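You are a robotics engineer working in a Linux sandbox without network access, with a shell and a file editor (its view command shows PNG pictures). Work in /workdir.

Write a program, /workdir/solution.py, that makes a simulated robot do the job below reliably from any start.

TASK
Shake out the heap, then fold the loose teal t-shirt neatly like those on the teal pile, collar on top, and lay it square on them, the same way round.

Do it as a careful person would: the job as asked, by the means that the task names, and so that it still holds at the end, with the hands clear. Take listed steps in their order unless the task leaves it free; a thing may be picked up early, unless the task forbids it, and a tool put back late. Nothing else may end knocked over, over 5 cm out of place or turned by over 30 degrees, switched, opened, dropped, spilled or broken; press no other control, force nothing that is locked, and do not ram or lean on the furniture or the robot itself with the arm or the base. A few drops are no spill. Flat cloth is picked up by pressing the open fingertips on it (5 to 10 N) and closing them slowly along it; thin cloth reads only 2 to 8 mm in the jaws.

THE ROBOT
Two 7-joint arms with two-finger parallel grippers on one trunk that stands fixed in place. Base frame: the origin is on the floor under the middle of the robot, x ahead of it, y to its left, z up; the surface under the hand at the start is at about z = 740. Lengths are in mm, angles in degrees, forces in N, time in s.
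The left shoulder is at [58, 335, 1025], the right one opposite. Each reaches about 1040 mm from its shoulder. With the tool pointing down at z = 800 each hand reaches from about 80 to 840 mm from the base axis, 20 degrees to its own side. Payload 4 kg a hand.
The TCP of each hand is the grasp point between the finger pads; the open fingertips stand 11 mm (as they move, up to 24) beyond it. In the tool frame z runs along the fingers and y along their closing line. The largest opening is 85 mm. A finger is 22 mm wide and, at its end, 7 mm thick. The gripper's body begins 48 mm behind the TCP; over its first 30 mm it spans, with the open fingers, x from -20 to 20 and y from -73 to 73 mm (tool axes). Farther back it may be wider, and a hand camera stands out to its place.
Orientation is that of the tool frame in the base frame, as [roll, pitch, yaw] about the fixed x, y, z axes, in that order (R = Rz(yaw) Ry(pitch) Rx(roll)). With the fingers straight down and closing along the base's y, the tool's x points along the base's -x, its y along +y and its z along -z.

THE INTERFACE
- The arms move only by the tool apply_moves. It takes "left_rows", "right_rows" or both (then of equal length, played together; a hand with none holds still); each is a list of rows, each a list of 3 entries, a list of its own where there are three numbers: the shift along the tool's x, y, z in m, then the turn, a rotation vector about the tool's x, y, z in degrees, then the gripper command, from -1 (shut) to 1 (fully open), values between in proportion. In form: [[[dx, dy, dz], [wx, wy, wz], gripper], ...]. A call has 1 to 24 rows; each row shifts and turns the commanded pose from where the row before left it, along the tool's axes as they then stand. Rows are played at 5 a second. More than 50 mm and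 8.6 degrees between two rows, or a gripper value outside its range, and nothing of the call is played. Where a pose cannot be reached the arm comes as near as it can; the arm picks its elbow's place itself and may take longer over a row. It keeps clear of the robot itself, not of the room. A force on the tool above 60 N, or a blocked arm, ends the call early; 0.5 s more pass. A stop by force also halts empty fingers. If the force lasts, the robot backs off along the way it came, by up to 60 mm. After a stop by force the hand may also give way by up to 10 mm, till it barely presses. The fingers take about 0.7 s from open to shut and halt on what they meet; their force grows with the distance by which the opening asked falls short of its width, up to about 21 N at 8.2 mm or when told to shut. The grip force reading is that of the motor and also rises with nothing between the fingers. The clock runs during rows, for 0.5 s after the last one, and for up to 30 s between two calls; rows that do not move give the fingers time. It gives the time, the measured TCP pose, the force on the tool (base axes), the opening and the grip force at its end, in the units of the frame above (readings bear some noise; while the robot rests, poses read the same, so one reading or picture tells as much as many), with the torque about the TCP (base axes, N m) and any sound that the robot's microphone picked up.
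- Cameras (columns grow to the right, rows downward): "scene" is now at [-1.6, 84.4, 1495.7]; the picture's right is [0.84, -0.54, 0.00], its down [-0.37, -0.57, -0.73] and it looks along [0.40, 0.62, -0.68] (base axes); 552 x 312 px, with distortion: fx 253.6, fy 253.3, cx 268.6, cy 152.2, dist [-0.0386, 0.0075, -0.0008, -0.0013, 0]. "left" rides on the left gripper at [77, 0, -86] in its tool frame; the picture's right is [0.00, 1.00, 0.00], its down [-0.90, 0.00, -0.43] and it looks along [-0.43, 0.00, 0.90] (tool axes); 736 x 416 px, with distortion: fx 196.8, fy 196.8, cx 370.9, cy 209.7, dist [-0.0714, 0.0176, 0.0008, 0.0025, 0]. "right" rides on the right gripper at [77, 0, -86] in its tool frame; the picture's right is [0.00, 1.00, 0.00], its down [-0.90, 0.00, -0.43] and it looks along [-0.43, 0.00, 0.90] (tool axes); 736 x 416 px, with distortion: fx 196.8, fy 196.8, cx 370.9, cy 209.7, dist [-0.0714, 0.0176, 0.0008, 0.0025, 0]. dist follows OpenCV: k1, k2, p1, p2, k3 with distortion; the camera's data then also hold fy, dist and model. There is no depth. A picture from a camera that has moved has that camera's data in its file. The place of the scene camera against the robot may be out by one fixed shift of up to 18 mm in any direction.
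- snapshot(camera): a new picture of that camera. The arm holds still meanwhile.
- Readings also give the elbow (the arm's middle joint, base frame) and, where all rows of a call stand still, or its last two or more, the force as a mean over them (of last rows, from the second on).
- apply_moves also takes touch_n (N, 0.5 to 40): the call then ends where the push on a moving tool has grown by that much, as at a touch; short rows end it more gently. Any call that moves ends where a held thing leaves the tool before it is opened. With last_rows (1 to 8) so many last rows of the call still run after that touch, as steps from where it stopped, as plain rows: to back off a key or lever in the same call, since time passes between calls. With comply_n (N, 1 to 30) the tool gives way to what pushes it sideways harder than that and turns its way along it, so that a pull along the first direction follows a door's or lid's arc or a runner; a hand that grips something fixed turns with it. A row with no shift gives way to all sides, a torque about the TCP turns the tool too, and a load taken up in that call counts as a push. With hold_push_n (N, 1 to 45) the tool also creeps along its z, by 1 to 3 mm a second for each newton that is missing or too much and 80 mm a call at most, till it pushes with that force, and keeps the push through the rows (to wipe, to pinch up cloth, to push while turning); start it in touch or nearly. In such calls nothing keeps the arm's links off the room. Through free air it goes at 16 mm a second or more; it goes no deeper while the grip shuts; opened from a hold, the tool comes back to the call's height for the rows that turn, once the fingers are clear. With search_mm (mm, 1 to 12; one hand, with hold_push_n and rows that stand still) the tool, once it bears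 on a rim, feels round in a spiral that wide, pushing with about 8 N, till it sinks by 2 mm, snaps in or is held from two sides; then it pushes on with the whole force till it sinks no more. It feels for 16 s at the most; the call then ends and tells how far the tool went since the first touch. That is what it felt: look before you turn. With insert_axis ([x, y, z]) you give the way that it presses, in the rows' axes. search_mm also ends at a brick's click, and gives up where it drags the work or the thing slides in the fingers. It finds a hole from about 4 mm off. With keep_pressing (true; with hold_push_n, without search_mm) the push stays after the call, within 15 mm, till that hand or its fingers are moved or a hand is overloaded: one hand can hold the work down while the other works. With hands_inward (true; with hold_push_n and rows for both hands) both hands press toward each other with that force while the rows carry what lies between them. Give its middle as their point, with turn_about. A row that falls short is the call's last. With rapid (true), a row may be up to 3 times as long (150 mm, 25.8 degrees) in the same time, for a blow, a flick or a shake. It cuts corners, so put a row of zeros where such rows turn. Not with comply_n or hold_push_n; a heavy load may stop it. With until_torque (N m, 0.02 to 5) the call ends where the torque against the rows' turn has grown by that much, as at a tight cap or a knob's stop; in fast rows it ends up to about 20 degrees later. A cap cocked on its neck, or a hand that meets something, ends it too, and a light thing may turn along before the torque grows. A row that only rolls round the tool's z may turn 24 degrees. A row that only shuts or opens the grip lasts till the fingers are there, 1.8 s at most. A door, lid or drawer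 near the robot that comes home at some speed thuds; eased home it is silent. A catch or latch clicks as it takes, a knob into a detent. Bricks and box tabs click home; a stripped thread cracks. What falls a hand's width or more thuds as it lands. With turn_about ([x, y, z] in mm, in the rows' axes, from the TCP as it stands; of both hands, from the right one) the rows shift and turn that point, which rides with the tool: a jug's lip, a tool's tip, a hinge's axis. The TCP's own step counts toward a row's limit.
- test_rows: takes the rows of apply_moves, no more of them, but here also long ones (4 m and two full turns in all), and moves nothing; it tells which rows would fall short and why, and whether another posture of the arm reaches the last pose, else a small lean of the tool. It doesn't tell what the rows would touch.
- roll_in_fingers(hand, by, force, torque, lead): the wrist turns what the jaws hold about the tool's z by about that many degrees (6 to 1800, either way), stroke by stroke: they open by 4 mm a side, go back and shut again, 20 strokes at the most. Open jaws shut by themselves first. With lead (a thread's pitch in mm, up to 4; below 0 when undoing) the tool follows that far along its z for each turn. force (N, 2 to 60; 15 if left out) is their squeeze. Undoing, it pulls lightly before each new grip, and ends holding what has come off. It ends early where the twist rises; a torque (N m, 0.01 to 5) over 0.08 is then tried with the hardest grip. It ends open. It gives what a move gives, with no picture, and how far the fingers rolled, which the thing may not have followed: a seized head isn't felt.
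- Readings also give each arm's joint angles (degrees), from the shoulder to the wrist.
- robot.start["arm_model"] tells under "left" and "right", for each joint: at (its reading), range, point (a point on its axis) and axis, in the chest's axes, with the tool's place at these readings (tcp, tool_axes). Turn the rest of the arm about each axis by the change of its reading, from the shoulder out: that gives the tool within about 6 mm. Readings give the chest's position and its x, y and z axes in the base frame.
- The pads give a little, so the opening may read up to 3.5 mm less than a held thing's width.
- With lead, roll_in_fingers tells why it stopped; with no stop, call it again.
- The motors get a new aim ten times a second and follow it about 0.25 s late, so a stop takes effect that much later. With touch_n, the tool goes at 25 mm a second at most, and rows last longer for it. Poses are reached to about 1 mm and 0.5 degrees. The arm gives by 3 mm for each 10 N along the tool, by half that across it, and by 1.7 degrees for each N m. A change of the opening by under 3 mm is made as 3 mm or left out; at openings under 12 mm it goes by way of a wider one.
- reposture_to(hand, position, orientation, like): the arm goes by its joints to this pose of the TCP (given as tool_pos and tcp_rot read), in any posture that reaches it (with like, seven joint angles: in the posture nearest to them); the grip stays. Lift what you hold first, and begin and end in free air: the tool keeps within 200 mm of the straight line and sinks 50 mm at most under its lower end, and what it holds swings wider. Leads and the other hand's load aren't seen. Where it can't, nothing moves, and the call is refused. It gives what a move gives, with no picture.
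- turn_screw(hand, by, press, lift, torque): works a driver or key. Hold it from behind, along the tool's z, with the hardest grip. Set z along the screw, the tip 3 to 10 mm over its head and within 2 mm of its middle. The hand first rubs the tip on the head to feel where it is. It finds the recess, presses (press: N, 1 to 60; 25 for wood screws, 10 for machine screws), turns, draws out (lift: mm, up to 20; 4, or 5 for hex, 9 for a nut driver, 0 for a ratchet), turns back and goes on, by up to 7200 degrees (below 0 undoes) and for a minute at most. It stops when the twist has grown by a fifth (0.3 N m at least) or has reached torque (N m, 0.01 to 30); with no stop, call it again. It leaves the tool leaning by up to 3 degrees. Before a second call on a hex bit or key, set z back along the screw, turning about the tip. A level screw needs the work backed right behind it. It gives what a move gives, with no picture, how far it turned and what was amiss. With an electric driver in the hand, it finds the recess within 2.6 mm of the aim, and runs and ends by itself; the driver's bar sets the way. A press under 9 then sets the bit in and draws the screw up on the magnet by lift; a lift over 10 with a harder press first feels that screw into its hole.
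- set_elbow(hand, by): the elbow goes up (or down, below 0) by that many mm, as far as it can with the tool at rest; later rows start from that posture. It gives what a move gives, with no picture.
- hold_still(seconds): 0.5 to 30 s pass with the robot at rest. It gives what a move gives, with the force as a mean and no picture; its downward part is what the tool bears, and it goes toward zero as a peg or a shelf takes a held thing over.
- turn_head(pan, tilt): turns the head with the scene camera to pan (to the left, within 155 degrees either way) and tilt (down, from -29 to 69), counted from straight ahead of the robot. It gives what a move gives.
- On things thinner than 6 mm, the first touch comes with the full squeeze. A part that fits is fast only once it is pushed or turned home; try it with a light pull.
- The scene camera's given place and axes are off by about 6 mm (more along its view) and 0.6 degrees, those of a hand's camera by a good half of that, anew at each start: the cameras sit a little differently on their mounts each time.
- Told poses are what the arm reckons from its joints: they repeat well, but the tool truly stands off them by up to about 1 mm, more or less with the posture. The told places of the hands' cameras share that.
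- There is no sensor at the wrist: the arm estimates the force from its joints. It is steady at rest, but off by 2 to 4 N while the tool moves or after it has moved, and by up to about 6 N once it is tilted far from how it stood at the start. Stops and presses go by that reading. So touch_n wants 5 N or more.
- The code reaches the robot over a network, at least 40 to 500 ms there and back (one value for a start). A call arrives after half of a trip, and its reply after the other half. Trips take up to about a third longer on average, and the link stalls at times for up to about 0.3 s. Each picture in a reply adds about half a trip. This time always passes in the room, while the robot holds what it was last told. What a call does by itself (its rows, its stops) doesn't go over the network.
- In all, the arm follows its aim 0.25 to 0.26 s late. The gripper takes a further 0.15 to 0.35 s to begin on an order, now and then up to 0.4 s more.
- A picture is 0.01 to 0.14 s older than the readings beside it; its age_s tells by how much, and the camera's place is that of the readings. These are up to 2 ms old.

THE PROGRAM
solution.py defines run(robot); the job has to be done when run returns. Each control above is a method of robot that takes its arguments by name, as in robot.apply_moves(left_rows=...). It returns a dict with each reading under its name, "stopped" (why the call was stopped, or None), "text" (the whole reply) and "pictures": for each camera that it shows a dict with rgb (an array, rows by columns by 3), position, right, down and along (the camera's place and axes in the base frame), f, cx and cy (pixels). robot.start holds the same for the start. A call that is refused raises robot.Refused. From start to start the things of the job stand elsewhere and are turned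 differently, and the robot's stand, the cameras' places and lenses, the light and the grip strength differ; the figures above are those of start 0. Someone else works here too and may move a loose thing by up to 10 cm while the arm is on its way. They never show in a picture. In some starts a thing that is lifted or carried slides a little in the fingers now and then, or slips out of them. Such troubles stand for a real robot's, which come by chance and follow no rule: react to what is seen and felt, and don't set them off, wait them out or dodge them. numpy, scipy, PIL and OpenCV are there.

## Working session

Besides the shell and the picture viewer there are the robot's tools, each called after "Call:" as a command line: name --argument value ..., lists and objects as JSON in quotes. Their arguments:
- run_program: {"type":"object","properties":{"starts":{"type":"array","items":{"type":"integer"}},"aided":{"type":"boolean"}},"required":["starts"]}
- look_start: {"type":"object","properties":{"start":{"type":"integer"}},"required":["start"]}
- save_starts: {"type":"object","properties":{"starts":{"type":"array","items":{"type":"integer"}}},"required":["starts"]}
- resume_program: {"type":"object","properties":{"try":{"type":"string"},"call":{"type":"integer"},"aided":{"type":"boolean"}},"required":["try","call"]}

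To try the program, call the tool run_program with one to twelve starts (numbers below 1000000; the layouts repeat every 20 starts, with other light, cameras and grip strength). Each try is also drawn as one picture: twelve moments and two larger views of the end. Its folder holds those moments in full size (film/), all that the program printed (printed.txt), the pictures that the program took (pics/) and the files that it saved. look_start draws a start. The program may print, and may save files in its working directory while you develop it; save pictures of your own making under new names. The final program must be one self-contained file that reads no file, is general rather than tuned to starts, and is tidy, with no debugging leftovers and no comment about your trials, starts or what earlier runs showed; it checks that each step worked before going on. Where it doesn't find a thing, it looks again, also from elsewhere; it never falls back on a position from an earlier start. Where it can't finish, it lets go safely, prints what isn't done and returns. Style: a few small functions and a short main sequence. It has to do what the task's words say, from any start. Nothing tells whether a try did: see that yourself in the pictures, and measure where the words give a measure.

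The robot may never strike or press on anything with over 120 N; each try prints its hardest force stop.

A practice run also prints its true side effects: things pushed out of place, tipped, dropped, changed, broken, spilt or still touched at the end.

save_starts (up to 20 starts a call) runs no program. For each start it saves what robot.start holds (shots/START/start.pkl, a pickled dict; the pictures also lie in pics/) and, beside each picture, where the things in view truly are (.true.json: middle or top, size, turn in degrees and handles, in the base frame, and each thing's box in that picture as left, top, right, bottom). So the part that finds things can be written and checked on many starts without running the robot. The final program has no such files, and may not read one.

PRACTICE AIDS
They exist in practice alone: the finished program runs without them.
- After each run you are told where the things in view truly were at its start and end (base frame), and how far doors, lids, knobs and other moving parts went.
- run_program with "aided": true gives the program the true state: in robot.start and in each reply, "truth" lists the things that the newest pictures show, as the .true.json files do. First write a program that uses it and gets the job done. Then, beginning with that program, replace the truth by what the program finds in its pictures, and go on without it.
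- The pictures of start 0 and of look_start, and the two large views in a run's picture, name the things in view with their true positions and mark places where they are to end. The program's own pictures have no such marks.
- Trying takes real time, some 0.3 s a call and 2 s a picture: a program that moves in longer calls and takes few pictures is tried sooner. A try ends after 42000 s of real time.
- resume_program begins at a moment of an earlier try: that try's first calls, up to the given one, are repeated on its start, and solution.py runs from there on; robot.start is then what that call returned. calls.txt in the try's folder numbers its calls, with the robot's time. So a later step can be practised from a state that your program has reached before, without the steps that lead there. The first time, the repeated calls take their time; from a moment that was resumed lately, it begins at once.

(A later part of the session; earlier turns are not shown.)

```bash
cd /workdir/dev; sed -n 420,590p main.py; cat x1.py hook.py strip.py r.sh b.sh
```

```text
def best_hold(patch, pose, taken):
    """Of a shirt that lies fairly open: the hold that lays it flattest, and face down if it can."""
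    shoulders = placed([(411, 190), (411, -190)], pose)
    nearest = patch.rim[norm(patch.rim[:, None] - shoulders, axis=2).argmin(0)]
    edges = [(point, turned((-1, 0), pose[2])) for point in nearest]
    off = 90 + np.maximum(norm(nearest - shoulders, axis=1) - 10, 0).sum()
    holds = [(off, 'top', edges[::order], 0) for order in (1, -1)]
    for side in (1, -1):
        edges, off = side_edges(patch, pose, side)
        for order in (1, -1):
            lands_face_up = patch.face_up == (side != order)
            holds.append((off + 45 * lands_face_up, side * (1 - 2 * patch.face_up), edges[::order], -10 * order))
    return min(holds, key=lambda hold: hold[0] + awkward(hold[2]) + 40 * taken[-2:].count(hold[1]))[1:]


def next_corners(patch, taken):
    """The corners to lift a crumpled shirt by, so that it opens further: none, one or two."""
    apart = norm(patch.rim[:, None] - patch.rim, axis=2)
    ends = patch.rim[list(np.unravel_index(np.argmax(apart), apart.shape))]
    depth = np.abs((patch.rim - ends[0]) @ turned(unit(ends[1] - ends[0]), 90))
    if apart.max() < 380 and taken[-1:] != ['heap']:
        return 'heap', []
    if depth.max() > 180 and apart.max() > 470 and taken[-2:] != ['corner'] * 2:
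        far = patch.rim[np.argmax(depth)]
        return 'corner', [far, min(ends, key=lambda end: abs(norm(end - far) - 390))]
    if taken[-1:] == ['tip'] and apart.max() > 480:
        return 'ends', list(ends)
    return 'tip', [min(ends, key=lambda end: end[1] - end[0])]


def lay_flat(arms, pile):
    """Lifts, shakes and lays the shirt until it lies flat and face down; gives its patch and pose."""
    taken = []
    for attempt in range(13):
        patch = find_shirt(arms, pile)
        pose, score = fit(patch, SHIRT)
        out, short = misfit(patch, SHIRT, pose)[0], misfit(patch, BODY, pose)[1]
        note('lay', patch, pose, SHIRT, score=score, out=out, short=short, area=patch.area, up=patch.face_up)
        if max(out, short) < 20 + 1.5 * attempt and not patch.face_up and abs(abs(pose[2]) - 90) < 20:
            return patch, pose
        if score > .4 and patch.area > 105000:
            kind, edges, slant = best_hold(patch, pose, taken)
        else:
            (kind, corners), slant = next_corners(patch, taken), 0
            edges = [(corner, patch.inward(corner)) for corner in corners]
            edges = min(edges, edges[::-1], key=awkward) if len(edges) == 2 else edges
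        note('hold %s' % kind, corners=[edge[0] for edge in edges])
        taken.append(kind)
        if len(edges) == 2:
            spread(arms, edges, slant)
        elif pinch(arms, edges) if edges else pick_heap(arms, patch):
            trail(arms)
    raise Trouble('the shirt would not lie flat')


# ---------------------------------------------------------------- folding

def swing(arms, goals, rise, height):
    """Carries what the hands hold over in an arc, sets it down and lets go."""
    shifts = {hand: goal - arms.aim[hand][:2] for hand, goal in goals.items()}
    arms.reach({hand: [spot(hand, arms.aim[hand][:2] + shift * (1 - np.cos(a)) / 2,
                            max(rise * norm(shift) / 2 * np.sin(a) ** (1 + SHAPE * (a > 1.6)), height + 12 * (a < 3)),
                            arms.aim[hand][3], splay=splay(hand, goals))
                       for a in np.linspace(0, np.pi, 9)[1:]] for hand, shift in shifts.items()}, step=45)
    held = holding(arms, goals)
    peek('scene')
    let_go(arms, goals, unit(sum(shifts.values())))
    return held


def fold_side(arms, patch, pose, side):
    """Folds a side with its sleeve onto the back."""
    edges = side_edges(patch, pose, side)[0]
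    if not pinch(arms, min(edges, edges[::-1], key=awkward), (-120, -120)):
        return False
    held = {hand: local(arms.aim[hand][:2], pose) for hand in HANDS}
    return swing(arms, {h: placed((x, side * (FOLD - 14 * (x < 200)) - y), pose) for h, (x, y) in held.items()}, .8, 12)


def end_edges(patch, pose, outward, across=84):
    """Two places on the end of a folded shirt that points in a direction, for the left and the right of it."""
    rim, edges = local(patch.rim, np.array([*pose[:2], outward])), []
    for y in (across, -across):
        x = rim[np.argmax(rim[:, 0] - 10 * np.maximum(np.abs(rim[:, 1] - y) - 5, 0)), 0]
        edges.append((placed((x, y), np.array([*pose[:2], outward])), turned((-1, 0), outward)))
    return edges


def fold_half(arms, patch, pose):
    """Folds the left end of the strip onto its right end."""
    collar_left = pose[2] > 0
    outward = pose[2] + 180 * (not collar_left)
    if not pinch(arms, end_edges(patch, pose, outward)[::-1], (-180, 0), END + 12, END, 4, 11):
        return False
    peek('left')
    held = {hand: local(arms.aim[hand][:2], pose) for hand in HANDS}
    return swing(arms, {h: placed(((484 if collar_left else 446) - x, y), pose) for h, (x, y) in held.items()}, RISE, 18)


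def slide_pile(arms, pose, goal):
    """Pushes the pile sideways with the open left hand, on a smooth curve from one pose to another."""
    side = np.sign(local(pose[:2], goal)[1])
    span = norm(goal[:2] - pose[:2])
    ends = [turned((0, -side * span), end[2]) for end in (pose, goal)]
    curve = CubicHermiteSpline([0, 1], [pose[:2], goal[:2]], ends)

    def behind(part, gap=0):
        ahead = unit(curve(part, 1))
        angle = (heading(ahead) + side * 90 + 180) % 360 - 180
        point = curve(part) - ahead * (WIDTH / 2 + 11 + gap)
        leans = np.arange(0 if side > 0 else 6, 45)[:, None] * turned((0, 1), angle)
        lean = leans[np.argmin(strain('left', np.array([*point, TABLE]), leans))]
        return spot('left', point, 6 + 11 * np.sin(np.radians(norm(lean))), angle - 90, 85, lean)

    first, last = behind(0, 35), behind(1, 35)
    arms.reach({'left': [shifted(first, up=140), shifted(first, up=70)]})
    arms.reach({'left': [first, behind(0, 10)]}, step=30)
    arms.reach({'left': [behind(part) for part in np.linspace(0, 1, int(span / 22) + 2)]}, step=30)
    arms.reach({'left': [last, shifted(last, up=140)]}, step=49)


def work_pose(home):
    """Where the pile is to stand while the shirt is laid on it, in reach of both hands."""
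    run = home[1] - 410
    straight = home[0] + run * np.tan(np.radians(home[2]))
    wanted = np.degrees(np.arctan2(np.clip(straight, 440, 500) - home[0], run))
    bearing = home[2] + np.clip(wanted - home[2], -run / 22, run / 22)
    return np.array([home[0] + run * np.tan(np.radians(bearing)), 410, 2 * bearing - home[2]])


def put_on_pile(arms, patch, pose, front_up, pile):
    """Lifts the folded shirt by its open end and lays it on the pile, fold first."""
    edges = end_edges(patch, pose, pose[2])
    if not pinch(arms, edges if front_up else edges[::-1], (-180, -180), *GRASP):
        return False
    peek('left', 'right')
    middle = (arms.aim['left'][:2] + arms.aim['right'][:2]) / 2
    fold = local(patch.rim, pose)[:, 0].min()
    hang = local(middle, pose)[0] - fold
    grip = np.array([*middle, pose[2] + 180 * (not front_up)])
    carry(arms, grip, [(*placed((fold + hang * np.cos(a), 0), pose), grip[2], 25 + hang * np.sin(a))
                       for a in np.radians([20, 45, 70, 90])], step=45)
    peek('scene')
    grip[:2] = placed((fold, 0), pose)
    top = PILE_HEIGHT + hang + 30
    path = [(*grip, top), (*placed((-LENGTH / 2 - 25, 0), pile), pile[2], top)]
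    carry(arms, grip, path, step=45)
    peek('scene')
    held = carry(arms, np.array(path[-1][:3]), lay_path(pile, hang), step=35)
    peek('scene')
    let_go(arms, HANDS, turned((1, 0), pile[2]))
    return held


def lay_path(pile, hang):
    return [(*placed((-LENGTH / 2 + x, 0), pile), pile[2], PILE_HEIGHT + height)
            for x, height in ((-15, hang - 5), (hang * .5, hang * .62), (hang - 25, 45), (hang, 14))]


def peek(*cameras):
    pass


def note(*things, **named):
    pass

def run(robot):
    global SHAPE, RISE, GRASP, END
    SHAPE, RISE = [(.5, .92), (0, .6), (0, .85)][START % 3]; GRASP = [(72, 56, 7, 14), (80, 66, 0, 12)][START // 3 % 2]; END = [40, 32][START // 6 % 2]
    arms = Arms(Logged(robot)); SEEN['robot'] = arms.robot; arms.robot.turn_head(pan=18, tilt=48)
    try: job(arms)
    except Trouble as e: log('TROUBLE', e)
    except Exception:
        import traceback; log(traceback.format_exc())
def show(name, patch, outline, pose, z, refit=True):
    pose, score = fit(patch, outline, pose) if refit else (pose, 0); out, short = misfit(patch, outline, pose); q = local(patch.rim, pose)
    note(name, patch, pose, outline, score=score, out=out, short=short, z=z, x0=q[:, 0].min(), x1=q[:, 0].max(), y0=q[:, 1].min(), y1=q[:, 1].max()); return pose
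def job(arms):
    p, home = find_pile(arms); note('pile', p, home, PACKET, z=33)
    patch, pose = lay_flat(arms, home); log('FLAT', SEEN['n'])
    far = 1 if pose[2] < 0 else -1
    for side in (far, -far):
        for k in range(3):
            done = fold_side(arms, patch, pose, side)
            patch = find_shirt(arms, home, 5)
            if done: break
        if side == far: show('side', patch, SHIRT, pose, 5, False)
    pose = show('strip', patch, STRIP, pose, 5); front_up = pose[2] > 0
    for k in range(2):
        if fold_half(arms, patch, pose): break
        patch = find_shirt(arms, home, 5)
    guess = np.array([*placed((115 if front_up else 360, 0), pose), pose[2] - 180 * front_up])
    patch = find_shirt(arms, home, 10, True); pose = show('packet', patch, PACKET, guess, 10)
    look(arms, pose[:2] - (45, 0), 260)
    p, home = find_pile(arms, home); show('home', p, PACKET, home, 33, False)
    goal = work_pose(home); log('goal', ints(goal)); slide_pile(arms, home, goal)
    p, pile = find_pile(arms, goal); show('work', p, PACKET, pile, 33, False)
    for k in range(2):
        if put_on_pile(arms, patch, pose, front_up, pile): break
        patch = find_shirt(arms, pile, 10, True)
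    for name, at in (('laid', pile), ('back', home)):
        if name == 'back': slide_pile(arms, pile, home)
        p = min(patches(look(arms, at[:2] - (25, 0), 330), 45, True), key=lambda p: norm(p.centre - at[:2])); show(name, p, PACKET, at, 45, False)


# ---- development hooks
import os, re, time
LOG = open('log.txt', 'w', buffering=1); START = int(re.search(r'start(\d+)', os.getcwd()).group(1)); SEEN = {'n': 0}
def log(*a, end='\n'): print(*a, file=LOG, end=end)
def ints(v): return ' '.join('%d' % round(float(x)) for x in np.ravel(v))
class Logged:
    def __init__(s, robot): s.r = robot; s.start = robot.start; s.Refused = robot.Refused; s.t = 0; s.n = 0
    def __getattr__(s, name):
        def call(**kw):
            t = time.time(); r = getattr(s.r, name)(**kw); s.n += 1
            if name == 'snapshot':
                SEEN['pic'] = r['pictures'][kw['camera']]; log('c%d snap' % s.n, end=' ')
                for x in r.get('truth') or []:
                    if x['name'] == 'teal t-shirt': SEEN['truth'] = x; log('truth', [ints(c) for c in x['own_corners']], 'neck', ints(x['neck']), 'open', x['lies_open'], 'top', x.get('top_z'), end=' ')
                    elif x['name'].startswith('folded'): log('pile', ints(x['centre']), x['yaw'] + 90, end=' ')
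                log(); return r
            log('c%d' % s.n, len(kw.get('left_rows', kw.get('right_rows', []))), 'real %.0f dt %.1f t %.0f' % (time.time() - t, r['time'] - s.t, r['time']), end=' '); s.t = r['time']
            for h in HANDS:
                if h + '_rows' in kw: log('|', h[0].upper(), ints(r[h + '_tool_pos']), 'F', ints(r[h + '_wrist_force']), 'w', r[h + '_grip_width'], 'q', ints(r[h + '_joint angles']), end=' ')
            extra = [l for l in r.get('text', '').split('\n') if l and not re.match(r'(time|left_|right_|chest|head|left joints|right joints|taken|truth|pictures)', l)]
            log(); extra and log('   NOTE', ' / '.join(extra)[:260]); return r
        return call
def note(what, patch=None, pose=None, outline=None, corners=None, **named):
    log('##', what, '' if pose is None else ints(pose), '' if corners is None else [ints(c) for c in corners], ' '.join('%s=%.2f' % kv for kv in named.items()))
    px = lambda p: np.int32((np.asarray(p) - CORNER) / CELL)
    if patch is not None:
        SEEN['n'] += 1; im = SEEN['im'] = top_view(SEEN['pic'], named.get('z', 3)).copy(); SEEN['c'] = patch.centre; SEEN['text'] = '%d.%d %s ' % (START, SEEN['n'], what) + ' '.join(('%.2f' if k == 'score' else '%.0f') % named[k] for k in ('score', 'out', 'short') if k in named)
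        if outline is not None:
            for a, b in zip(outline, np.roll(outline, 1, 0)):
                for p in px(placed(np.linspace(a, b, 2 + int(norm(a - b) / 7)), pose)): im[p[1] % 560, p[0] % 350] = 255, 60, 60
        for i, c in enumerate(SEEN.get('truth', {}).get('own_corners', [])): cv2.circle(im, tuple(map(int, px(c[:2]))), 2, (255, 160, 0) if i < 2 else (255, 0, 255), -1)
    if 'im' in SEEN and (patch is not None or corners is not None):
        for c in corners if corners is not None else []: cv2.circle(SEEN['im'], tuple(map(int, px(c))), 6, (255, 255, 0), 1)
        j = int(np.clip((SEEN['c'][1] + 180) / CELL - 150, 0, 260)); im = np.ascontiguousarray(SEEN['im'][j:j + 300, 10:290].transpose(1, 0, 2)[::-1, ::-1])
        cv2.putText(im, SEEN['text'], (3, 13), 0, .45, (255, 255, 0)); cv2.imwrite('v%02d.png' % SEEN['n'], im[..., ::-1])
def peek(*cameras):
    keep = SEEN.get('pic')
    for c in cameras: SEEN['robot'].snapshot(camera=c)
    SEEN['pic'] = keep
import sys,glob,cv2,numpy as np
# strip.py 'dirpattern%s' n.. [-a from] : rows of the v*.png notes
pat=sys.argv[1]; rows=[]; cols=8
for n in sys.argv[2:]:
    n,_,rng=n.partition(':'); L=[cv2.imread(f) for f in sorted(glob.glob(pat%n+'/v*.png'))]
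    if rng: a,_,b=rng.partition(':'); L=L[int(a):int(b) if b else None]
    for i in range(0,len(L),cols): rows.append(np.hstack(L[i:i+cols]))
w=max(r.shape[1] for r in rows); im=np.vstack([np.pad(r,((0,0),(0,w-r.shape[1]),(0,0))) for r in rows]); k=min(1,1900/w,1500/im.shape[0])
cv2.imwrite('/tmp/a.jpg',cv2.resize(im,None,fx=k,fy=k,interpolation=3))
# r.sh N.. : local runs, two at a time
cd /workdir/dev; for n in "$@"; do rm -rf /tmp/sim/start$n; done
printf '%s\n' "$@" | xargs -P 2 -I{} sh -c 'python sim.py /tmp/p.py {} > /tmp/o{}.txt 2>&1'
for n in "$@"; do tail -n ${T:-6} /tmp/o$n.txt | cut -c1-130; done; python strip.py /tmp/sim/start%s "$@"
cd /workdir/dev; cat main.py hook.py ${1:-x1.py} > /tmp/p.py
```

```bash
cd /workdir/runs; for s in 2 8 9 10; do echo == $s; grep '^##' 010_start$s/log.txt | cut -c1-150 | tail -22; tail -5 010_start$s/printed.txt | cut -c1-200; done; ls 010_start8 010_start8/pics 010_start8/film| head -100 | tr '\n' ' '
```

```text
== 2
## lay 222 315 -32  score=0.38 out=40.75 short=240.87 area=109787.50 up=1.00
## hold corner  ['310 435', '680 328'] 
## lay 456 439 -76  score=0.42 out=30.76 short=34.36 area=157087.50 up=0.00
## hold -1  ['328 369', '291 28'] 
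## lay 483 463 -79  score=0.41 out=30.76 short=43.54 area=156956.25 up=0.00
## hold -1  ['340 389', '293 50'] 
## lay 494 461 -82  score=0.44 out=32.36 short=46.74 area=156000.00 up=0.00
## hold top  ['742 80', '362 22'] 
## lay 733 182 -180  score=0.61 out=27.97 short=94.00 area=150956.25 up=1.00
## hold -1  ['718 18', '370 -72'] 
## lay 499 433 -82  score=0.56 out=33.56 short=48.79 area=166843.75 up=0.00
## hold -1  ['344 399', '289 43'] 
## lay 499 430 -82  score=0.54 out=31.96 short=41.97 area=165843.75 up=0.00
## hold -1  ['354 399', '289 48'] 
## lay 488 435 -82  score=0.47 out=37.95 short=20.39 area=163531.25 up=0.00
## side 488 435 -82  score=0.00 out=19.18 short=164.00 z=5.00 x0=-4.53 x1=465.29 y0=-254.95 y1=101.83
## strip 465 436 -78  score=0.58 out=16.00 short=38.00 z=5.00 x0=-10.58 x1=475.63 y0=-114.38 y1=105.49
## packet 533 79 -79  score=0.64 out=28.00 short=8.40 z=10.00 x0=-121.42 x1=111.86 y0=-132.47 y1=108.77
## home 524 803 16  score=0.00 out=2.00 short=10.79 z=33.00 x0=-119.30 x1=107.78 y0=-103.45 y1=104.25
## work 498 398 -25  score=0.00 out=5.60 short=8.40 z=33.00 x0=-121.62 x1=111.34 y0=-105.02 y1=105.65
## laid 498 398 -25  score=0.00 out=2.80 short=14.00 z=45.00 x0=-115.84 x1=109.65 y0=-101.32 y1=102.34
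## back 524 803 16  score=0.00 out=12.00 short=21.18 z=45.00 x0=-115.97 x1=103.38 y0=-111.22 y1=94.35
== 8
## lay 356 453 -86  score=0.29 out=20.00 short=150.60 area=80031.25 up=0.00
## hold tip  ['320 -28'] 
## lay 508 558 -60  score=0.29 out=40.75 short=250.05 area=62706.25 up=0.00
## hold ends  ['340 505', '750 160'] 
## lay 230 392 -46  score=0.37 out=21.18 short=199.88 area=105862.50 up=0.00
## hold corner  ['315 432', '660 315'] 
## lay 484 434 -78  score=0.50 out=17.58 short=55.15 area=155093.75 up=1.00
## hold 1  ['310 356', '318 18'] 
## lay 513 479 -82  score=0.45 out=37.95 short=42.00 area=160762.50 up=1.00
## hold top  ['760 98', '382 38'] 
## lay 729 170 178  score=0.55 out=32.76 short=93.09 area=152500.00 up=0.00
## hold 1  ['709 1', '370 -70'] 
## lay 507 424 -84  score=0.54 out=36.76 short=76.39 area=156356.25 up=1.00
## hold -1  ['674 429', '797 103'] 
## lay 502 421 -84  score=0.64 out=29.97 short=28.00 area=168143.75 up=0.00
## side 502 421 -84  score=0.00 out=10.79 short=150.00 z=5.00 x0=-4.72 x1=465.13 y0=-244.63 y1=109.97
## strip 509 438 -86  score=0.67 out=10.00 short=18.00 z=5.00 x0=8.29 x1=479.60 y0=-109.39 y1=107.66
## packet 525 83 -86  score=0.64 out=21.58 short=7.19 z=10.00 x0=-127.87 x1=123.44 y0=-109.08 y1=114.86
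## home 511 828 -27  score=0.00 out=6.39 short=7.19 z=33.00 x0=-121.22 x1=112.10 y0=-105.20 y1=106.59
## work 435 404 3  score=0.00 out=6.39 short=7.19 z=33.00 x0=-121.61 x1=112.52 y0=-104.97 y1=105.15
## laid 435 404 3  score=0.00 out=26.36 short=10.39 z=45.00 x0=-113.89 x1=126.85 y0=-103.44 y1=117.84
## back 511 828 -27  score=0.00 out=27.18 short=14.79 z=45.00 x0=-121.94 x1=124.25 y0=-104.35 y1=129.12
== 9
## lay 507 365 -86  score=0.36 out=20.00 short=152.00 area=122712.50 up=0.00
## hold tip  ['312 0'] 
## lay 414 598 -42  score=0.33 out=45.15 short=231.69 area=66287.50 up=0.00
## hold ends  ['310 495', '760 200'] 
## lay 158 48 32  score=0.32 out=32.76 short=291.60 area=80325.00 up=0.00
## hold corner  ['332 440', '635 155'] 
## lay 726 152 170  score=0.47 out=4.00 short=112.00 area=136200.00 up=1.00
## hold -1  ['676 -13', '335 6'] 
## lay 472 426 -83  score=0.57 out=13.18 short=63.18 area=154675.00 up=0.00
## hold 1  ['642 426', '769 93'] 
## lay 495 437 -83  score=0.60 out=24.77 short=17.18 area=168462.50 up=1.00
## hold 1  ['352 399', '287 43'] 
## lay 484 438 -82  score=0.59 out=21.18 short=23.18 area=166393.75 up=1.00
## hold -1  ['649 444', '791 110'] 
## lay 465 449 -79  score=0.43 out=20.38 short=36.36 area=158437.50 up=0.00
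## side 465 449 -79  score=0.00 out=10.39 short=160.36 z=5.00 x0=14.72 x1=483.50 y0=-250.52 y1=101.95
## strip 457 422 -78  score=0.62 out=14.00 short=47.18 z=5.00 x0=-14.02 x1=459.10 y0=-110.64 y1=106.40
## packet 521 79 -78  score=0.74 out=17.18 short=6.39 z=10.00 x0=-119.75 x1=109.53 y0=-112.32 y1=114.71
## home 513 873 -14  score=0.00 out=4.00 short=8.79 z=33.00 x0=-119.53 x1=110.24 y0=-103.08 y1=104.32
## work 435 407 -8  score=0.00 out=4.00 short=9.99 z=33.00 x0=-120.84 x1=110.25 y0=-103.74 y1=104.15
## laid 435 407 -8  score=0.00 out=21.19 short=14.00 z=45.00 x0=-115.89 x1=119.34 y0=-111.81 y1=116.89
## back 513 873 -14  score=0.00 out=26.00 short=12.00 z=45.00 x0=-119.59 x1=124.84 y0=-101.23 y1=129.17
== 10
## pile 452 849 -11  z=33.00
## lay 411 287 82  score=0.19 out=12.00 short=278.66 area=28643.75 up=0.00
## hold heap  [] 
## lay 333 41 90  score=0.29 out=20.00 short=287.58 area=39906.25 up=0.00
## hold tip  ['498 198'] 
## lay 512 61 106  score=0.30 out=8.00 short=213.70 area=62400.00 up=0.00
## hold ends  ['322 498', '682 120'] 
## lay 526 333 -132  score=0.30 out=22.00 short=232.08 area=86893.75 up=0.00
## hold corner  ['618 245', '398 -82'] 
## lay 473 440 -74  score=0.52 out=25.58 short=72.30 area=157950.00 up=1.00
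## hold 1  ['321 359', '323 15'] 
## lay 493 452 -80  score=0.49 out=29.16 short=48.76 area=161637.50 up=1.00
## hold top  ['758 75', '378 12'] 
## lay 721 192 -179  score=0.58 out=21.18 short=98.66 area=148093.75 up=0.00
## hold 1  ['711 27', '380 -65'] 
## lay 471 433 -80  score=0.54 out=41.54 short=23.58 area=168418.75 up=1.00
## hold -1  ['640 441', '786 113'] 
## lay 476 431 -82  score=0.59 out=18.39 short=26.00 area=163756.25 up=0.00
## side 476 431 -82  score=0.00 out=9.99 short=176.39 z=5.00 x0=-4.18 x1=476.28 y0=-238.66 y1=93.24
## strip 447 425 -83  score=0.56 out=8.40 short=47.54 z=5.00 x0=-7.82 x1=473.13 y0=-98.33 y1=105.06
## packet 492 78 -88  score=0.01 out=240.00 short=45.14 z=10.00 x0=-360.40 x1=114.66 y0=-123.14 y1=107.96
## home 450 852 -10  score=0.00 out=2.00 short=9.99 z=33.00 x0=-118.63 x1=110.12 y0=-102.15 y1=104.47
010_start8: calls.txt film film.png log.txt pics printed.txt solution.py v01.png v02.png v03.png v04.png v05.png v06.png v07.png v08.png v09.png v10.png v11.png v12.png v13.png v14.png v15.png v16.png v17.png v18.png v19.png v20.png v21.png  010_start8/film: 00_0s.png 01_28s.png 02_54s.png 03_82s.png 04_109s.png 05_142s.png 06_171s.png 07_213s.png 08_268s.png 09_298s.png 10_354s.png 11_381s.png  010_start8/pics: 000_left.json 000_left.png 000_right.json 000_right.png 000_scene.json 000_scene.png 003_left.json 003_left.png 006_left.json 006_left.png 017_left.json 017_left.png 030_left.json 030_left.png 043_left.json 043_left.png 056_left.json 056_left.png 069_left.json 069_left.png 082_left.json 082_left.png 095_left.json 095_left.png 107_left.json 107_left.png 119_left.json 119_left.png 131_left.json 131_left.png 142_left.json 142_left.png 154_left.json 154_left.png 161_scene.json 161_scene.png 164_left.json 164_left.png 171_scene.json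 171_scene.png 174_left.json 174_left.png 179_left.json 179_left.png 182_scene.json 182_scene.png 185_left.json 185_left.png 187_left.json 187_left.png 189_left.json 189_left.png 196_left.json 196_left.png 201_left.json 
```

```bash
cd /workdir/dev; python strip.py ../runs/010_start%s 8:6 9:6; tail -12 ../runs/010_start10/log.txt | cut -c1-260
```

```text
c123 4 real 5 dt 1.4 t 262 | L 468 970 754 F 0 3 0 w 85.1 q -58 68 -10 49 23 48 -38 
c124 22 real 85 dt 5.0 t 267 | L 422 521 754 F -1 1 0 w 85.1 q -34 41 -8 113 11 27 -79 
c125 4 real 34 dt 2.2 t 269 | L 417 558 894 F 0 -1 0 w 85.1 q -44 27 -15 103 8 52 -72 
c126 9 real 11 dt 2.4 t 271 | L 416 411 1081 F 0 1 -1 w 85.1 q -42 20 -42 82 11 93 0 | R 520 -131 980 F 0 1 0 w 85.1 q 52 35 50 81 -27 76 -1 
c127 snap truth ['381 301 769', '522 309 762', '508 58 749', '526 68 765'] neck 531 -30 742 open 0.36 top 792.0 pile 425 407 771 3.0 pile 440 411 750 2.0 
c128 4 real 6 dt 1.7 t 273 | L 470 520 1250 F -1 0 0 w 85.1 q -46 22 -41 46 17 109 14 | R 520 -130 980 F 0 0 1 w 85.1 q 52 35 50 81 -27 77 -1 
c129 snap truth ['381 301 769', '522 309 762', '508 58 749', '526 68 765'] neck 531 -30 742 open 0.36 top 792.0 
c130 3 real 9 dt 2.3 t 275 | L 420 678 1202 F -1 0 -1 w 85.1 q -63 26 -39 50 18 101 33 | R 520 -130 980 F 0 1 0 w 85.1 q 52 35 50 81 -27 76 -1 
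c131 snap truth ['381 301 769', '522 309 762', '508 58 749', '526 68 765'] neck 531 -30 742 open 0.36 top 792.0 
c132 5 real 11 dt 2.6 t 278 | L 518 303 1248 F -1 -1 0 w 85.1 q -19 22 -43 48 18 107 -15 | R 520 -129 980 F 0 0 0 w 85.1 q 52 35 50 81 -27 77 -1 
c133 snap truth ['381 301 769', '522 309 762', '508 58 749', '526 68 765'] neck 531 -30 742 open 0.36 top 792.0 
TROUBLE the pile is not to be seen
```

View /tmp/a.jpg

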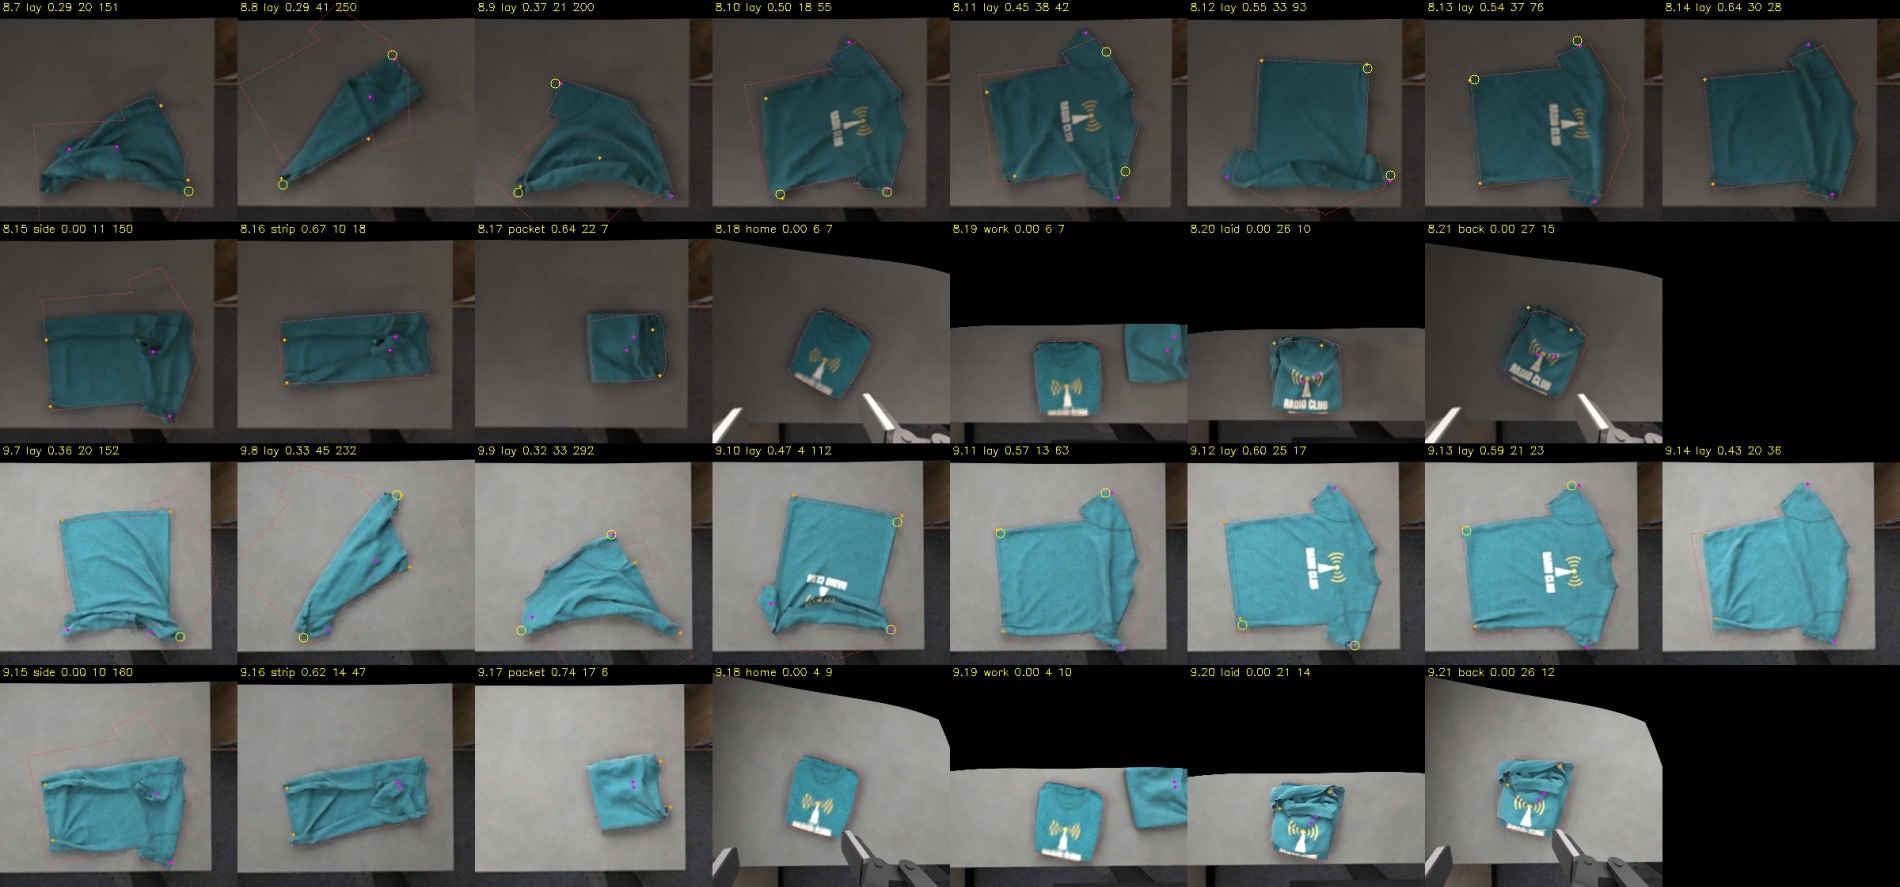

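```bash
cd /workdir/dev; python strip.py ../runs/010_start%s 2:6 10; ls ../runs/010_start8/pics | grep png | tail -16 | tr '\n' ' '; grep -A60 '## packet' ../runs/010_start8/log.txt | cut -c1-220 | grep -v '^c.* snap truth.*pile' | sed -n 14,50p
```

```text
164_left.png 171_scene.png 174_left.png 179_left.png 182_scene.png 185_left.png 187_left.png 189_left.png 196_left.png 201_left.png 202_right.png 204_scene.png 206_scene.png 208_scene.png 211_left.png 218_left.png    NOTE left hand out of reach, approached as far as the arm can: row 7 (row 7: the arm would meet the other arm; short by 47.0 mm and 2.0 degrees)
c163 7 real 18 dt 2.0 t 348 | L 444 -12 765 F 1 1 0 w 74.0 q 32 51 -31 96 55 50 -97 | R 615 -6 764 F 2 1 2 w 72.9 q 36 63 24 57 -32 67 -4 
c164 7 real 60 dt 2.0 t 350 | L 440 22 773 F 1 0 5 w 8.5 q 29 48 -30 102 56 47 -97 | R 613 28 773 F 0 -3 6 w 6.7 q 38 64 24 52 -32 70 -8 
c165 1 real 50 dt 1.5 t 352 | L 439 22 795 F 1 1 -1 w 8.1 q 28 46 -33 101 54 50 -95 | R 613 28 795 F -1 0 2 w 6.7 q 38 62 24 52 -32 71 -9 
c168 8 real 65 dt 2.5 t 354 | L 430 206 972 F 1 0 0 w 8.1 q -14 22 -51 102 26 66 -50 | R 594 205 969 F 0 -1 0 w 6.7 q 51 50 25 52 -35 60 -20 
c170 15 real 134 dt 4.4 t 359 | L 297 490 1017 F 0 2 0 w 7.8 q -92 48 -91 96 24 95 84 | R 294 307 1018 F 0 1 0 w 6.3 q 84 46 44 53 -40 77 -135 
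c172 11 real 96 dt 2.9 t 362 | L 501 496 819 F -2 1 3 w 8.1 q -64 64 -69 90 47 68 76 | R 499 314 819 F -2 0 5 w 6.3 q 66 64 36 54 -54 52 -111 
c174 5 real 65 dt 2.4 t 364 | L 535 498 904 F 0 1 1 w 44.8 q -60 60 -74 79 42 79 78 | R 532 315 901 F 1 1 1 w 45.5 q 64 58 37 54 -54 52 -110 
c175 9 real 8 dt 3.1 t 367 | L 412 404 1081 F -1 1 0 w 85.1 q -50 24 -58 82 17 95 -8 | R 518 -129 979 F 0 0 2 w 85.1 q 17 30 -10 80 6 71 -28 
## laid 435 404 3  score=0.00 out=26.36 short=10.39 z=45.00 x0=-113.89 x1=126.85 y0=-103.44 y1=117.84
c177 9 real 6 dt 2.7 t 370 | L 441 253 827 F -1 -1 -2 w 85.1 q 23 30 10 114 1 38 -108 
c178 4 real 3 dt 1.4 t 371 | L 442 278 757 F 1 0 -1 w 85.1 q 19 39 9 118 0 25 -104 
c179 21 real 128 dt 4.7 t 376 | L 457 725 760 F -1 -3 6 w 85.8 q -51 50 -12 88 19 38 -35 
c180 4 real 18 dt 2.1 t 378 | L 444 693 897 F 0 0 0 w 85.1 q -53 35 -16 89 14 53 -32 
c181 6 real 9 dt 2.8 t 381 | L 484 825 1080 F 1 0 -1 w 85.1 q -63 40 -33 50 24 79 38 | R 520 -132 981 F 0 0 1 w 85.1 q 17 30 -10 80 6 71 -28 
## back 511 828 -27  score=0.00 out=27.18 short=14.79 z=45.00 x0=-121.94 x1=124.25 y0=-104.35 y1=129.12
```

View /tmp/a.jpg

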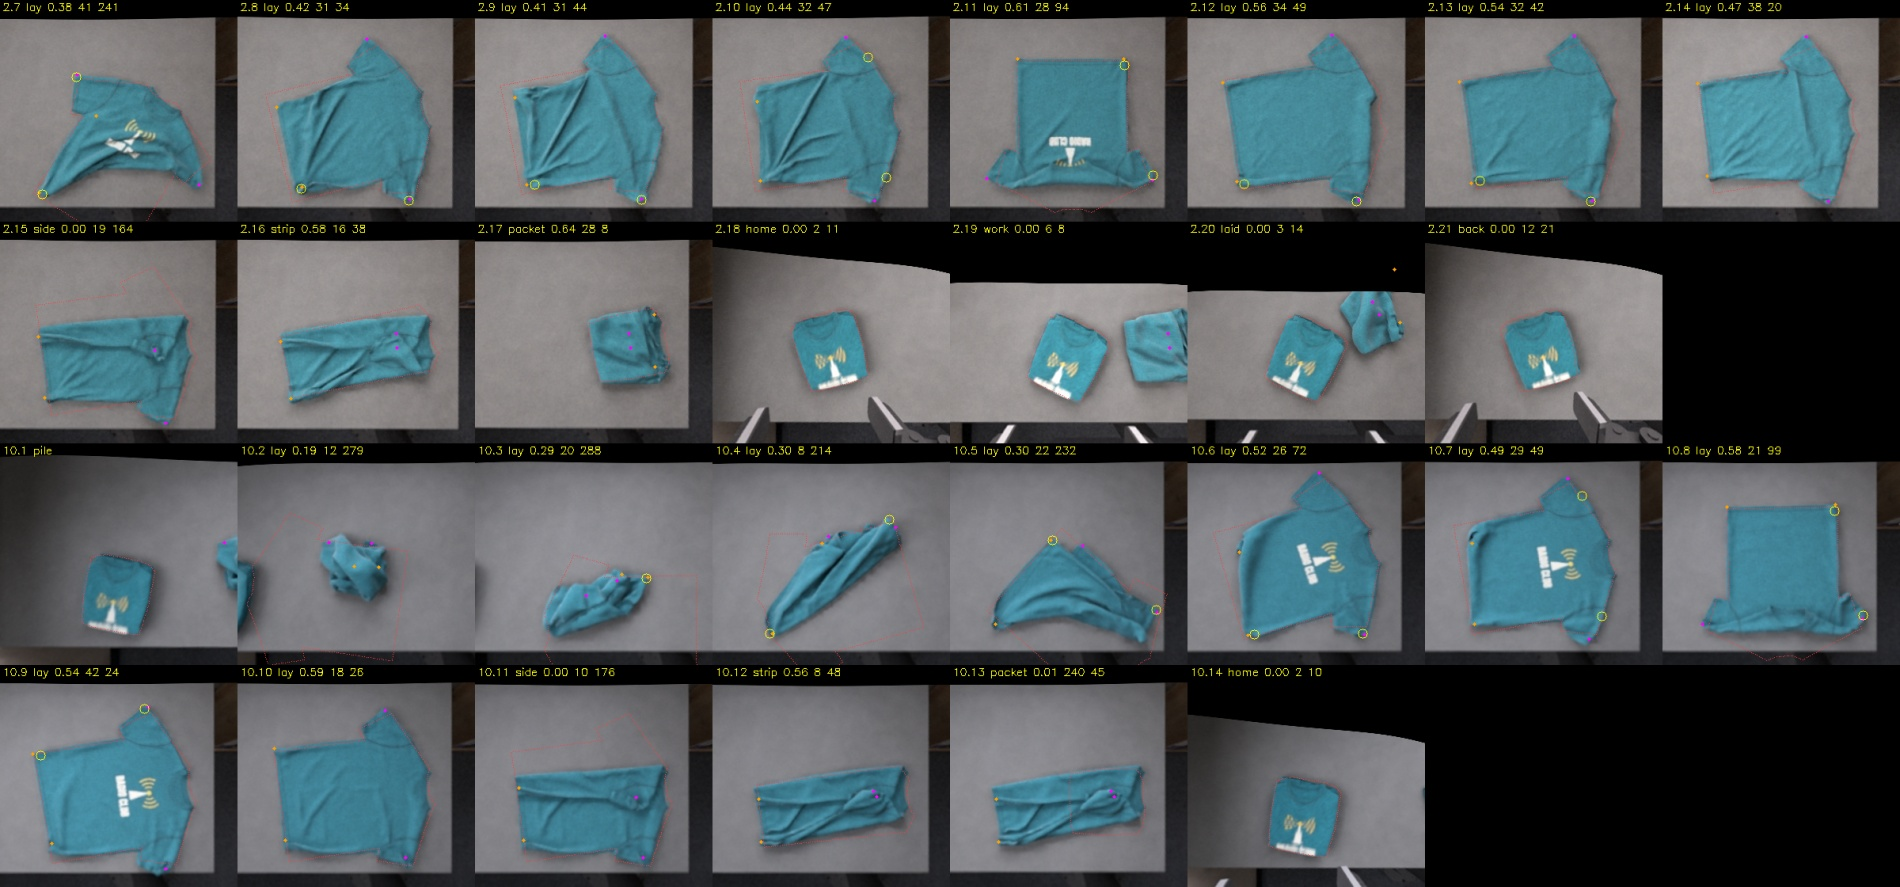

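```bash
cd /workdir/runs; echo 10; sed -n '/## strip/,/## packet/p' 010_start10/log.txt | cut -c1-230; echo 2; sed -n '/## work/,/## laid/p' 010_start2/log.txt | cut -c1-230 | grep -v snap; echo 9; sed -n '/## work/,/## laid/p' 010_start9/log.txt | cut -c1-230 | grep -v snap; grep -h NOTE 010_start*/log.txt | sed 's/[0-9.]\+/N/g' | cut -c1-150 | sort | uniq -c | sort -rn | head
```

```text
10
## strip 447 425 -83  score=0.56 out=8.40 short=47.54 z=5.00 x0=-7.82 x1=473.13 y0=-98.33 y1=105.06
c102 20 real 17 dt 4.6 t 224 | L 536 434 798 F 0 -1 1 w 44.5 q -37 59 -46 79 35 73 -20 | R 350 399 856 F 1 2 1 w 46.1 q 88 65 18 47 25 53 107 
   NOTE right hand out of reach, approached as far as the arm can: row 19 (row 19: the arm would meet the other arm; short by 60.0 mm and 1.0 degrees)
c103 6 real 3 dt 0.9 t 225 | L 535 435 792 F -1 0 1 w 44.5 q -37 59 -46 79 35 72 -20 | R 350 399 856 F 2 3 1 w 46.1 q 88 65 18 47 25 53 107 
   NOTE right hand out of reach, approached as far as the arm can: row 1 (row 1: the arm would meet the other arm; short by 20.0 mm and 0.0 degrees)
c104 10 real 4 dt 0.8 t 226 | L 535 435 785 F 0 -1 2 w 44.5 q -36 60 -45 79 35 71 -20 | R 350 399 856 F 2 3 0 w 46.1 q 88 65 18 47 25 53 107 
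   NOTE right hand out of reach, approached as far as the arm can: row 1 (row 1: the arm would meet the other arm; short by 23.0 mm and 1.0 degrees)
c105 3 real 12 dt 1.6 t 228 | L 537 427 788 F -1 0 0 w 0.0 q -36 60 -45 79 35 71 -21 | R 350 399 855 F 2 4 2 w 0.0 q 88 65 18 47 25 53 107 
   NOTE right hand out of reach, approached as far as the arm can: row 1 (row 1: the arm would meet the other arm; short by 21.0 mm and 1.0 degrees)
c106 5 real 28 dt 2.4 t 230 | L 537 427 874 F 0 -1 0 w 44.8 q -36 53 -48 75 31 80 -18 | R 352 398 940 F 1 3 0 w 44.8 q 88 58 20 48 24 54 110 
c107 18 real 19 dt 4.4 t 234 | L 480 230 1250 F -1 0 -1 w 82.8 q -15 24 -58 48 24 113 -29 | R 521 -130 980 F 0 1 0 w 85.1 q 53 35 51 81 -28 76 0 
c108 snap truth ['366 423 768', '502 432 760', '508 59 749', '526 68 765'] neck 531 -30 742 open 0.49 top 785.0 
c109 20 real 22 dt 5.4 t 240 | L 533 435 799 F 1 0 1 w 44.8 q -37 59 -46 79 35 73 -20 | R 350 402 858 F 0 2 2 w 43.9 q 88 65 19 47 25 52 107 
   NOTE right hand out of reach, approached as far as the arm can: row 19 (row 19: the arm would meet the other arm; short by 60.0 mm and 1.0 degrees)
c110 6 real 7 dt 1.5 t 241 | L 535 435 793 F 0 -2 0 w 44.8 q -36 59 -45 79 35 72 -20 | R 350 402 858 F 0 2 2 w 43.9 q 88 65 19 47 25 52 107 
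   NOTE right hand out of reach, approached as far as the arm can: row 1 (row 1: the arm would meet the other arm; short by 20.0 mm and 0.0 degrees)
c111 10 real 4 dt 0.8 t 242 | L 534 435 785 F 0 0 0 w 44.5 q -36 60 -45 79 35 71 -20 | R 350 402 858 F 0 2 2 w 43.9 q 88 65 19 47 25 52 107 
   NOTE right hand out of reach, approached as far as the arm can: row 1 (row 1: the arm would meet the other arm; short by 23.0 mm and 1.0 degrees)
c112 3 real 21 dt 1.3 t 243 | L 536 428 788 F -1 0 0 w 0.0 q -36 60 -45 79 35 71 -21 | R 350 402 857 F 0 2 2 w 0.0 q 88 65 19 47 25 52 107 
   NOTE right hand out of reach, approached as far as the arm can: row 1 (row 1: the arm would meet the other arm; short by 21.0 mm and 2.0 degrees)
c113 5 real 39 dt 2.9 t 246 | L 536 427 873 F 0 1 0 w 44.8 q -37 53 -49 75 31 81 -19 | R 352 401 942 F 1 4 1 w 44.8 q 88 58 18 48 26 54 110 
c114 18 real 17 dt 4.2 t 250 | L 478 231 1250 F 0 0 0 w 85.1 q -15 23 -57 48 23 113 -28 | R 519 -130 980 F 0 2 1 w 85.1 q 53 35 51 82 -27 76 -1 
c115 snap truth ['366 423 768', '502 432 760', '508 59 749', '526 68 765'] neck 531 -30 742 open 0.49 top 785.0 
c116 1 real 6 dt 1.8 t 252 | L 479 231 1252 F -1 0 -1 w 85.1 q -15 24 -57 47 23 113 -29 | R 520 -130 980 F 1 1 0 w 85.1 q 52 35 50 81 -27 77 0 
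c117 snap truth ['366 423 768', '502 432 760', '508 59 749', '526 68 765'] neck 531 -30 742 open 0.49 top 785.0 
## packet 492 78 -88  score=0.01 out=240.00 short=45.14 z=10.00 x0=-360.40 x1=114.66 y0=-123.14 y1=107.96
2
## work 498 398 -25  score=0.00 out=5.60 short=8.40 z=33.00 x0=-121.62 x1=111.34 y0=-105.02 y1=105.65
c162 9 real 6 dt 3.2 t 371 | L 469 74 906 F 0 0 1 w 73.2 q 24 32 -24 96 29 56 -67 | R 614 -4 871 F 0 0 0 w 74.4 q 44 56 42 58 -40 76 2 
   NOTE left hand out of reach, approached as far as the arm can: row 6 (row 6: the arm would meet the other arm; short by 44.0 mm and 2.0 degrees)
c163 9 real 5 dt 2.5 t 374 | L 469 74 906 F 0 0 1 w 73.2 q 24 32 -24 96 29 56 -67 | R 617 -2 857 F 0 0 1 w 71.2 q 33 54 13 58 -17 68 -9 
   NOTE left hand out of reach, approached as far as the arm can: row 1 (row 1: the arm would meet the other arm; short by 24.0 mm and 1.0 degrees)
c164 14 real 88 dt 4.2 t 378 | L 458 6 772 F 0 0 4 w 7.2 q 40 47 -14 95 39 44 -88 | R 624 51 773 F -1 0 6 w 9.2 q 35 61 10 57 -19 57 -10 
c165 1 real 55 dt 1.6 t 379 | L 458 6 795 F 0 0 -1 w 7.2 q 39 45 -15 95 38 47 -86 | R 623 50 795 F -1 0 -1 w 7.6 q 36 59 11 58 -18 58 -10 
c168 8 real 72 dt 2.9 t 382 | L 427 174 959 F 1 -1 0 w 7.2 q 12 18 -25 105 21 59 -55 | R 585 211 956 F -1 -2 -1 w 7.6 q 47 49 11 52 -21 56 -21 
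c170 18 real 45 dt 1.8 t 384 | L 419 212 1009 F -20 -7 7 w 7.2 q -7 15 -42 101 22 69 -33 | R 573 218 997 F 18 6 -8 w 7.6 q 48 48 13 49 -22 61 -32 
   NOTE right hand out of reach, approached as far as the arm can: row 4 (row 4: the arm would meet the other arm; short by 13.0 mm and 4.0 degrees)
c172 11 real 126 dt 3.9 t 388 | L 589 145 805 F 0 1 2 w 6.8 q 6 46 -27 92 39 41 -46 | R 741 146 826 F 0 -2 1 w 7.6 q 36 62 7 55 -25 29 -13 
c174 5 real 47 dt 1.9 t 390 | L 615 134 822 F 1 1 3 w 44.8 q 6 48 -28 86 37 46 -43 | R 772 134 863 F -1 -1 -2 w 45.6 q 34 61 7 53 -24 28 -12 
   NOTE left hand out of reach, approached as far as the arm can: row 4 (row 4: the arm would meet the other arm; short by 22.0 mm and 0.0 degrees)
c175 6 real 38 dt 2.9 t 393 | L 474 396 1082 F 1 0 1 w 84.8 q -37 21 -41 79 14 87 -4 | R 521 -130 980 F -1 0 0 w 85.2 q 34 29 17 80 -9 72 -16 
## laid 498 398 -25  score=0.00 out=2.80 short=14.00 z=45.00 x0=-115.84 x1=109.65 y0=-101.32 y1=102.34
9
## work 435 407 -8  score=0.00 out=4.00 short=9.99 z=33.00 x0=-120.84 x1=110.25 y0=-103.74 y1=104.15
c162 9 real 8 dt 3.8 t 397 | L 447 48 885 F 1 0 0 w 81.9 q 28 31 -21 102 28 47 -76 | R 605 -2 865 F 0 0 0 w 82.4 q 44 56 34 56 -29 75 -5 
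   NOTE left hand out of reach, approached as far as the arm can: row 6 (row 6: the arm would meet the other arm; short by 7.0 mm and 0.0 degrees)
c163 8 real 6 dt 2.9 t 400 | L 447 42 877 F 0 0 0 w 81.9 q 29 32 -20 101 29 46 -77 | R 607 2 848 F 1 0 0 w 79.2 q 39 56 20 56 -17 71 -11 
   NOTE left hand out of reach, approached as far as the arm can: row 1 (row 1: the arm would meet the other arm; short by 13.0 mm and 0.0 degrees)
c164 12 real 100 dt 6.2 t 406 | L 441 19 770 F -1 2 10 w 12.5 q 70 47 36 106 -29 29 -34 | R 612 56 772 F -2 -6 12 w 9.9 q 42 63 18 53 -19 63 -14 
c165 1 real 45 dt 1.0 t 407 | L 441 19 791 F 1 0 0 w 10.9 q 71 44 38 106 -27 32 -35 | R 610 58 788 F 0 1 -1 w 9.6 q 42 62 18 53 -18 65 -14 
c168 8 real 92 dt 3.3 t 410 | L 411 173 949 F 1 -1 0 w 10.9 q 72 21 54 109 -9 56 -29 | R 575 205 948 F 1 -2 0 w 9.6 q 49 50 15 53 -24 58 -19 
c170 17 real 339 dt 6.9 t 417 | L 306 518 995 F 0 -2 0 w 9.9 q -82 26 -52 98 8 82 125 | R 280 337 996 F 1 0 0 w 9.1 q 85 47 37 53 -34 70 -143 
c172 11 real 191 dt 3.4 t 420 | L 488 489 821 F -3 -1 5 w 10.4 q -52 49 -40 92 19 56 106 | R 461 310 822 F -2 0 5 w 9.1 q 67 62 31 55 -42 54 -122 
c174 5 real 101 dt 2.4 t 423 | L 521 484 906 F 0 -1 1 w 45.1 q -50 44 -43 82 16 69 106 | R 494 303 904 F 1 0 1 w 45.6 q 66 56 34 54 -42 56 -121 
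c175 9 real 45 dt 2.8 t 426 | L 412 407 1080 F 0 -2 0 w 85.1 q -12 15 1 83 0 93 12 | R 518 -130 981 F 0 0 0 w 85.1 q 8 31 -25 80 13 72 -34 
## laid 435 407 -8  score=0.00 out=21.19 short=14.00 z=45.00 x0=-115.89 x1=119.34 y0=-111.81 y1=116.89
      9    NOTE right hand out of reach, approached as far as the arm can: row N (row N: the arm would meet the other arm; short by N mm and N degrees)
      6    NOTE left hand out of reach, approached as far as the arm can: row N (row N: the arm would meet the other arm; short by N mm and N degrees)
      1    NOTE the left upper arm leant on something, up to N N
```

```bash
cd /workdir/runs; python - <<'E'
import cv2,glob,numpy as np
rows=[]
for s in (8,9):
    f=sorted(glob.glob(f'010_start{s}/pics/*scene.png'))[1:]
    print([x[-13:] for x in f])
    im=[cv2.resize(cv2.imread(x)[20:290,110:470],None,fx=1.7,fy=1.7,interpolation=cv2.INTER_CUBIC) for x in f][-6:]
    rows+= [np.hstack(im[:3]),np.hstack(im[3:6])]
im=np.vstack(rows); print(im.shape); cv2.imwrite('/tmp/a.jpg',cv2.resize(im,None,fx=.85,fy=.85))
E
```

```text
['161_scene.png', '171_scene.png', '182_scene.png', '204_scene.png', '206_scene.png', '208_scene.png']
['164_scene.png', '174_scene.png', '185_scene.png', '208_scene.png', '210_scene.png', '212_scene.png']
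(1836, 1836, 3)
```

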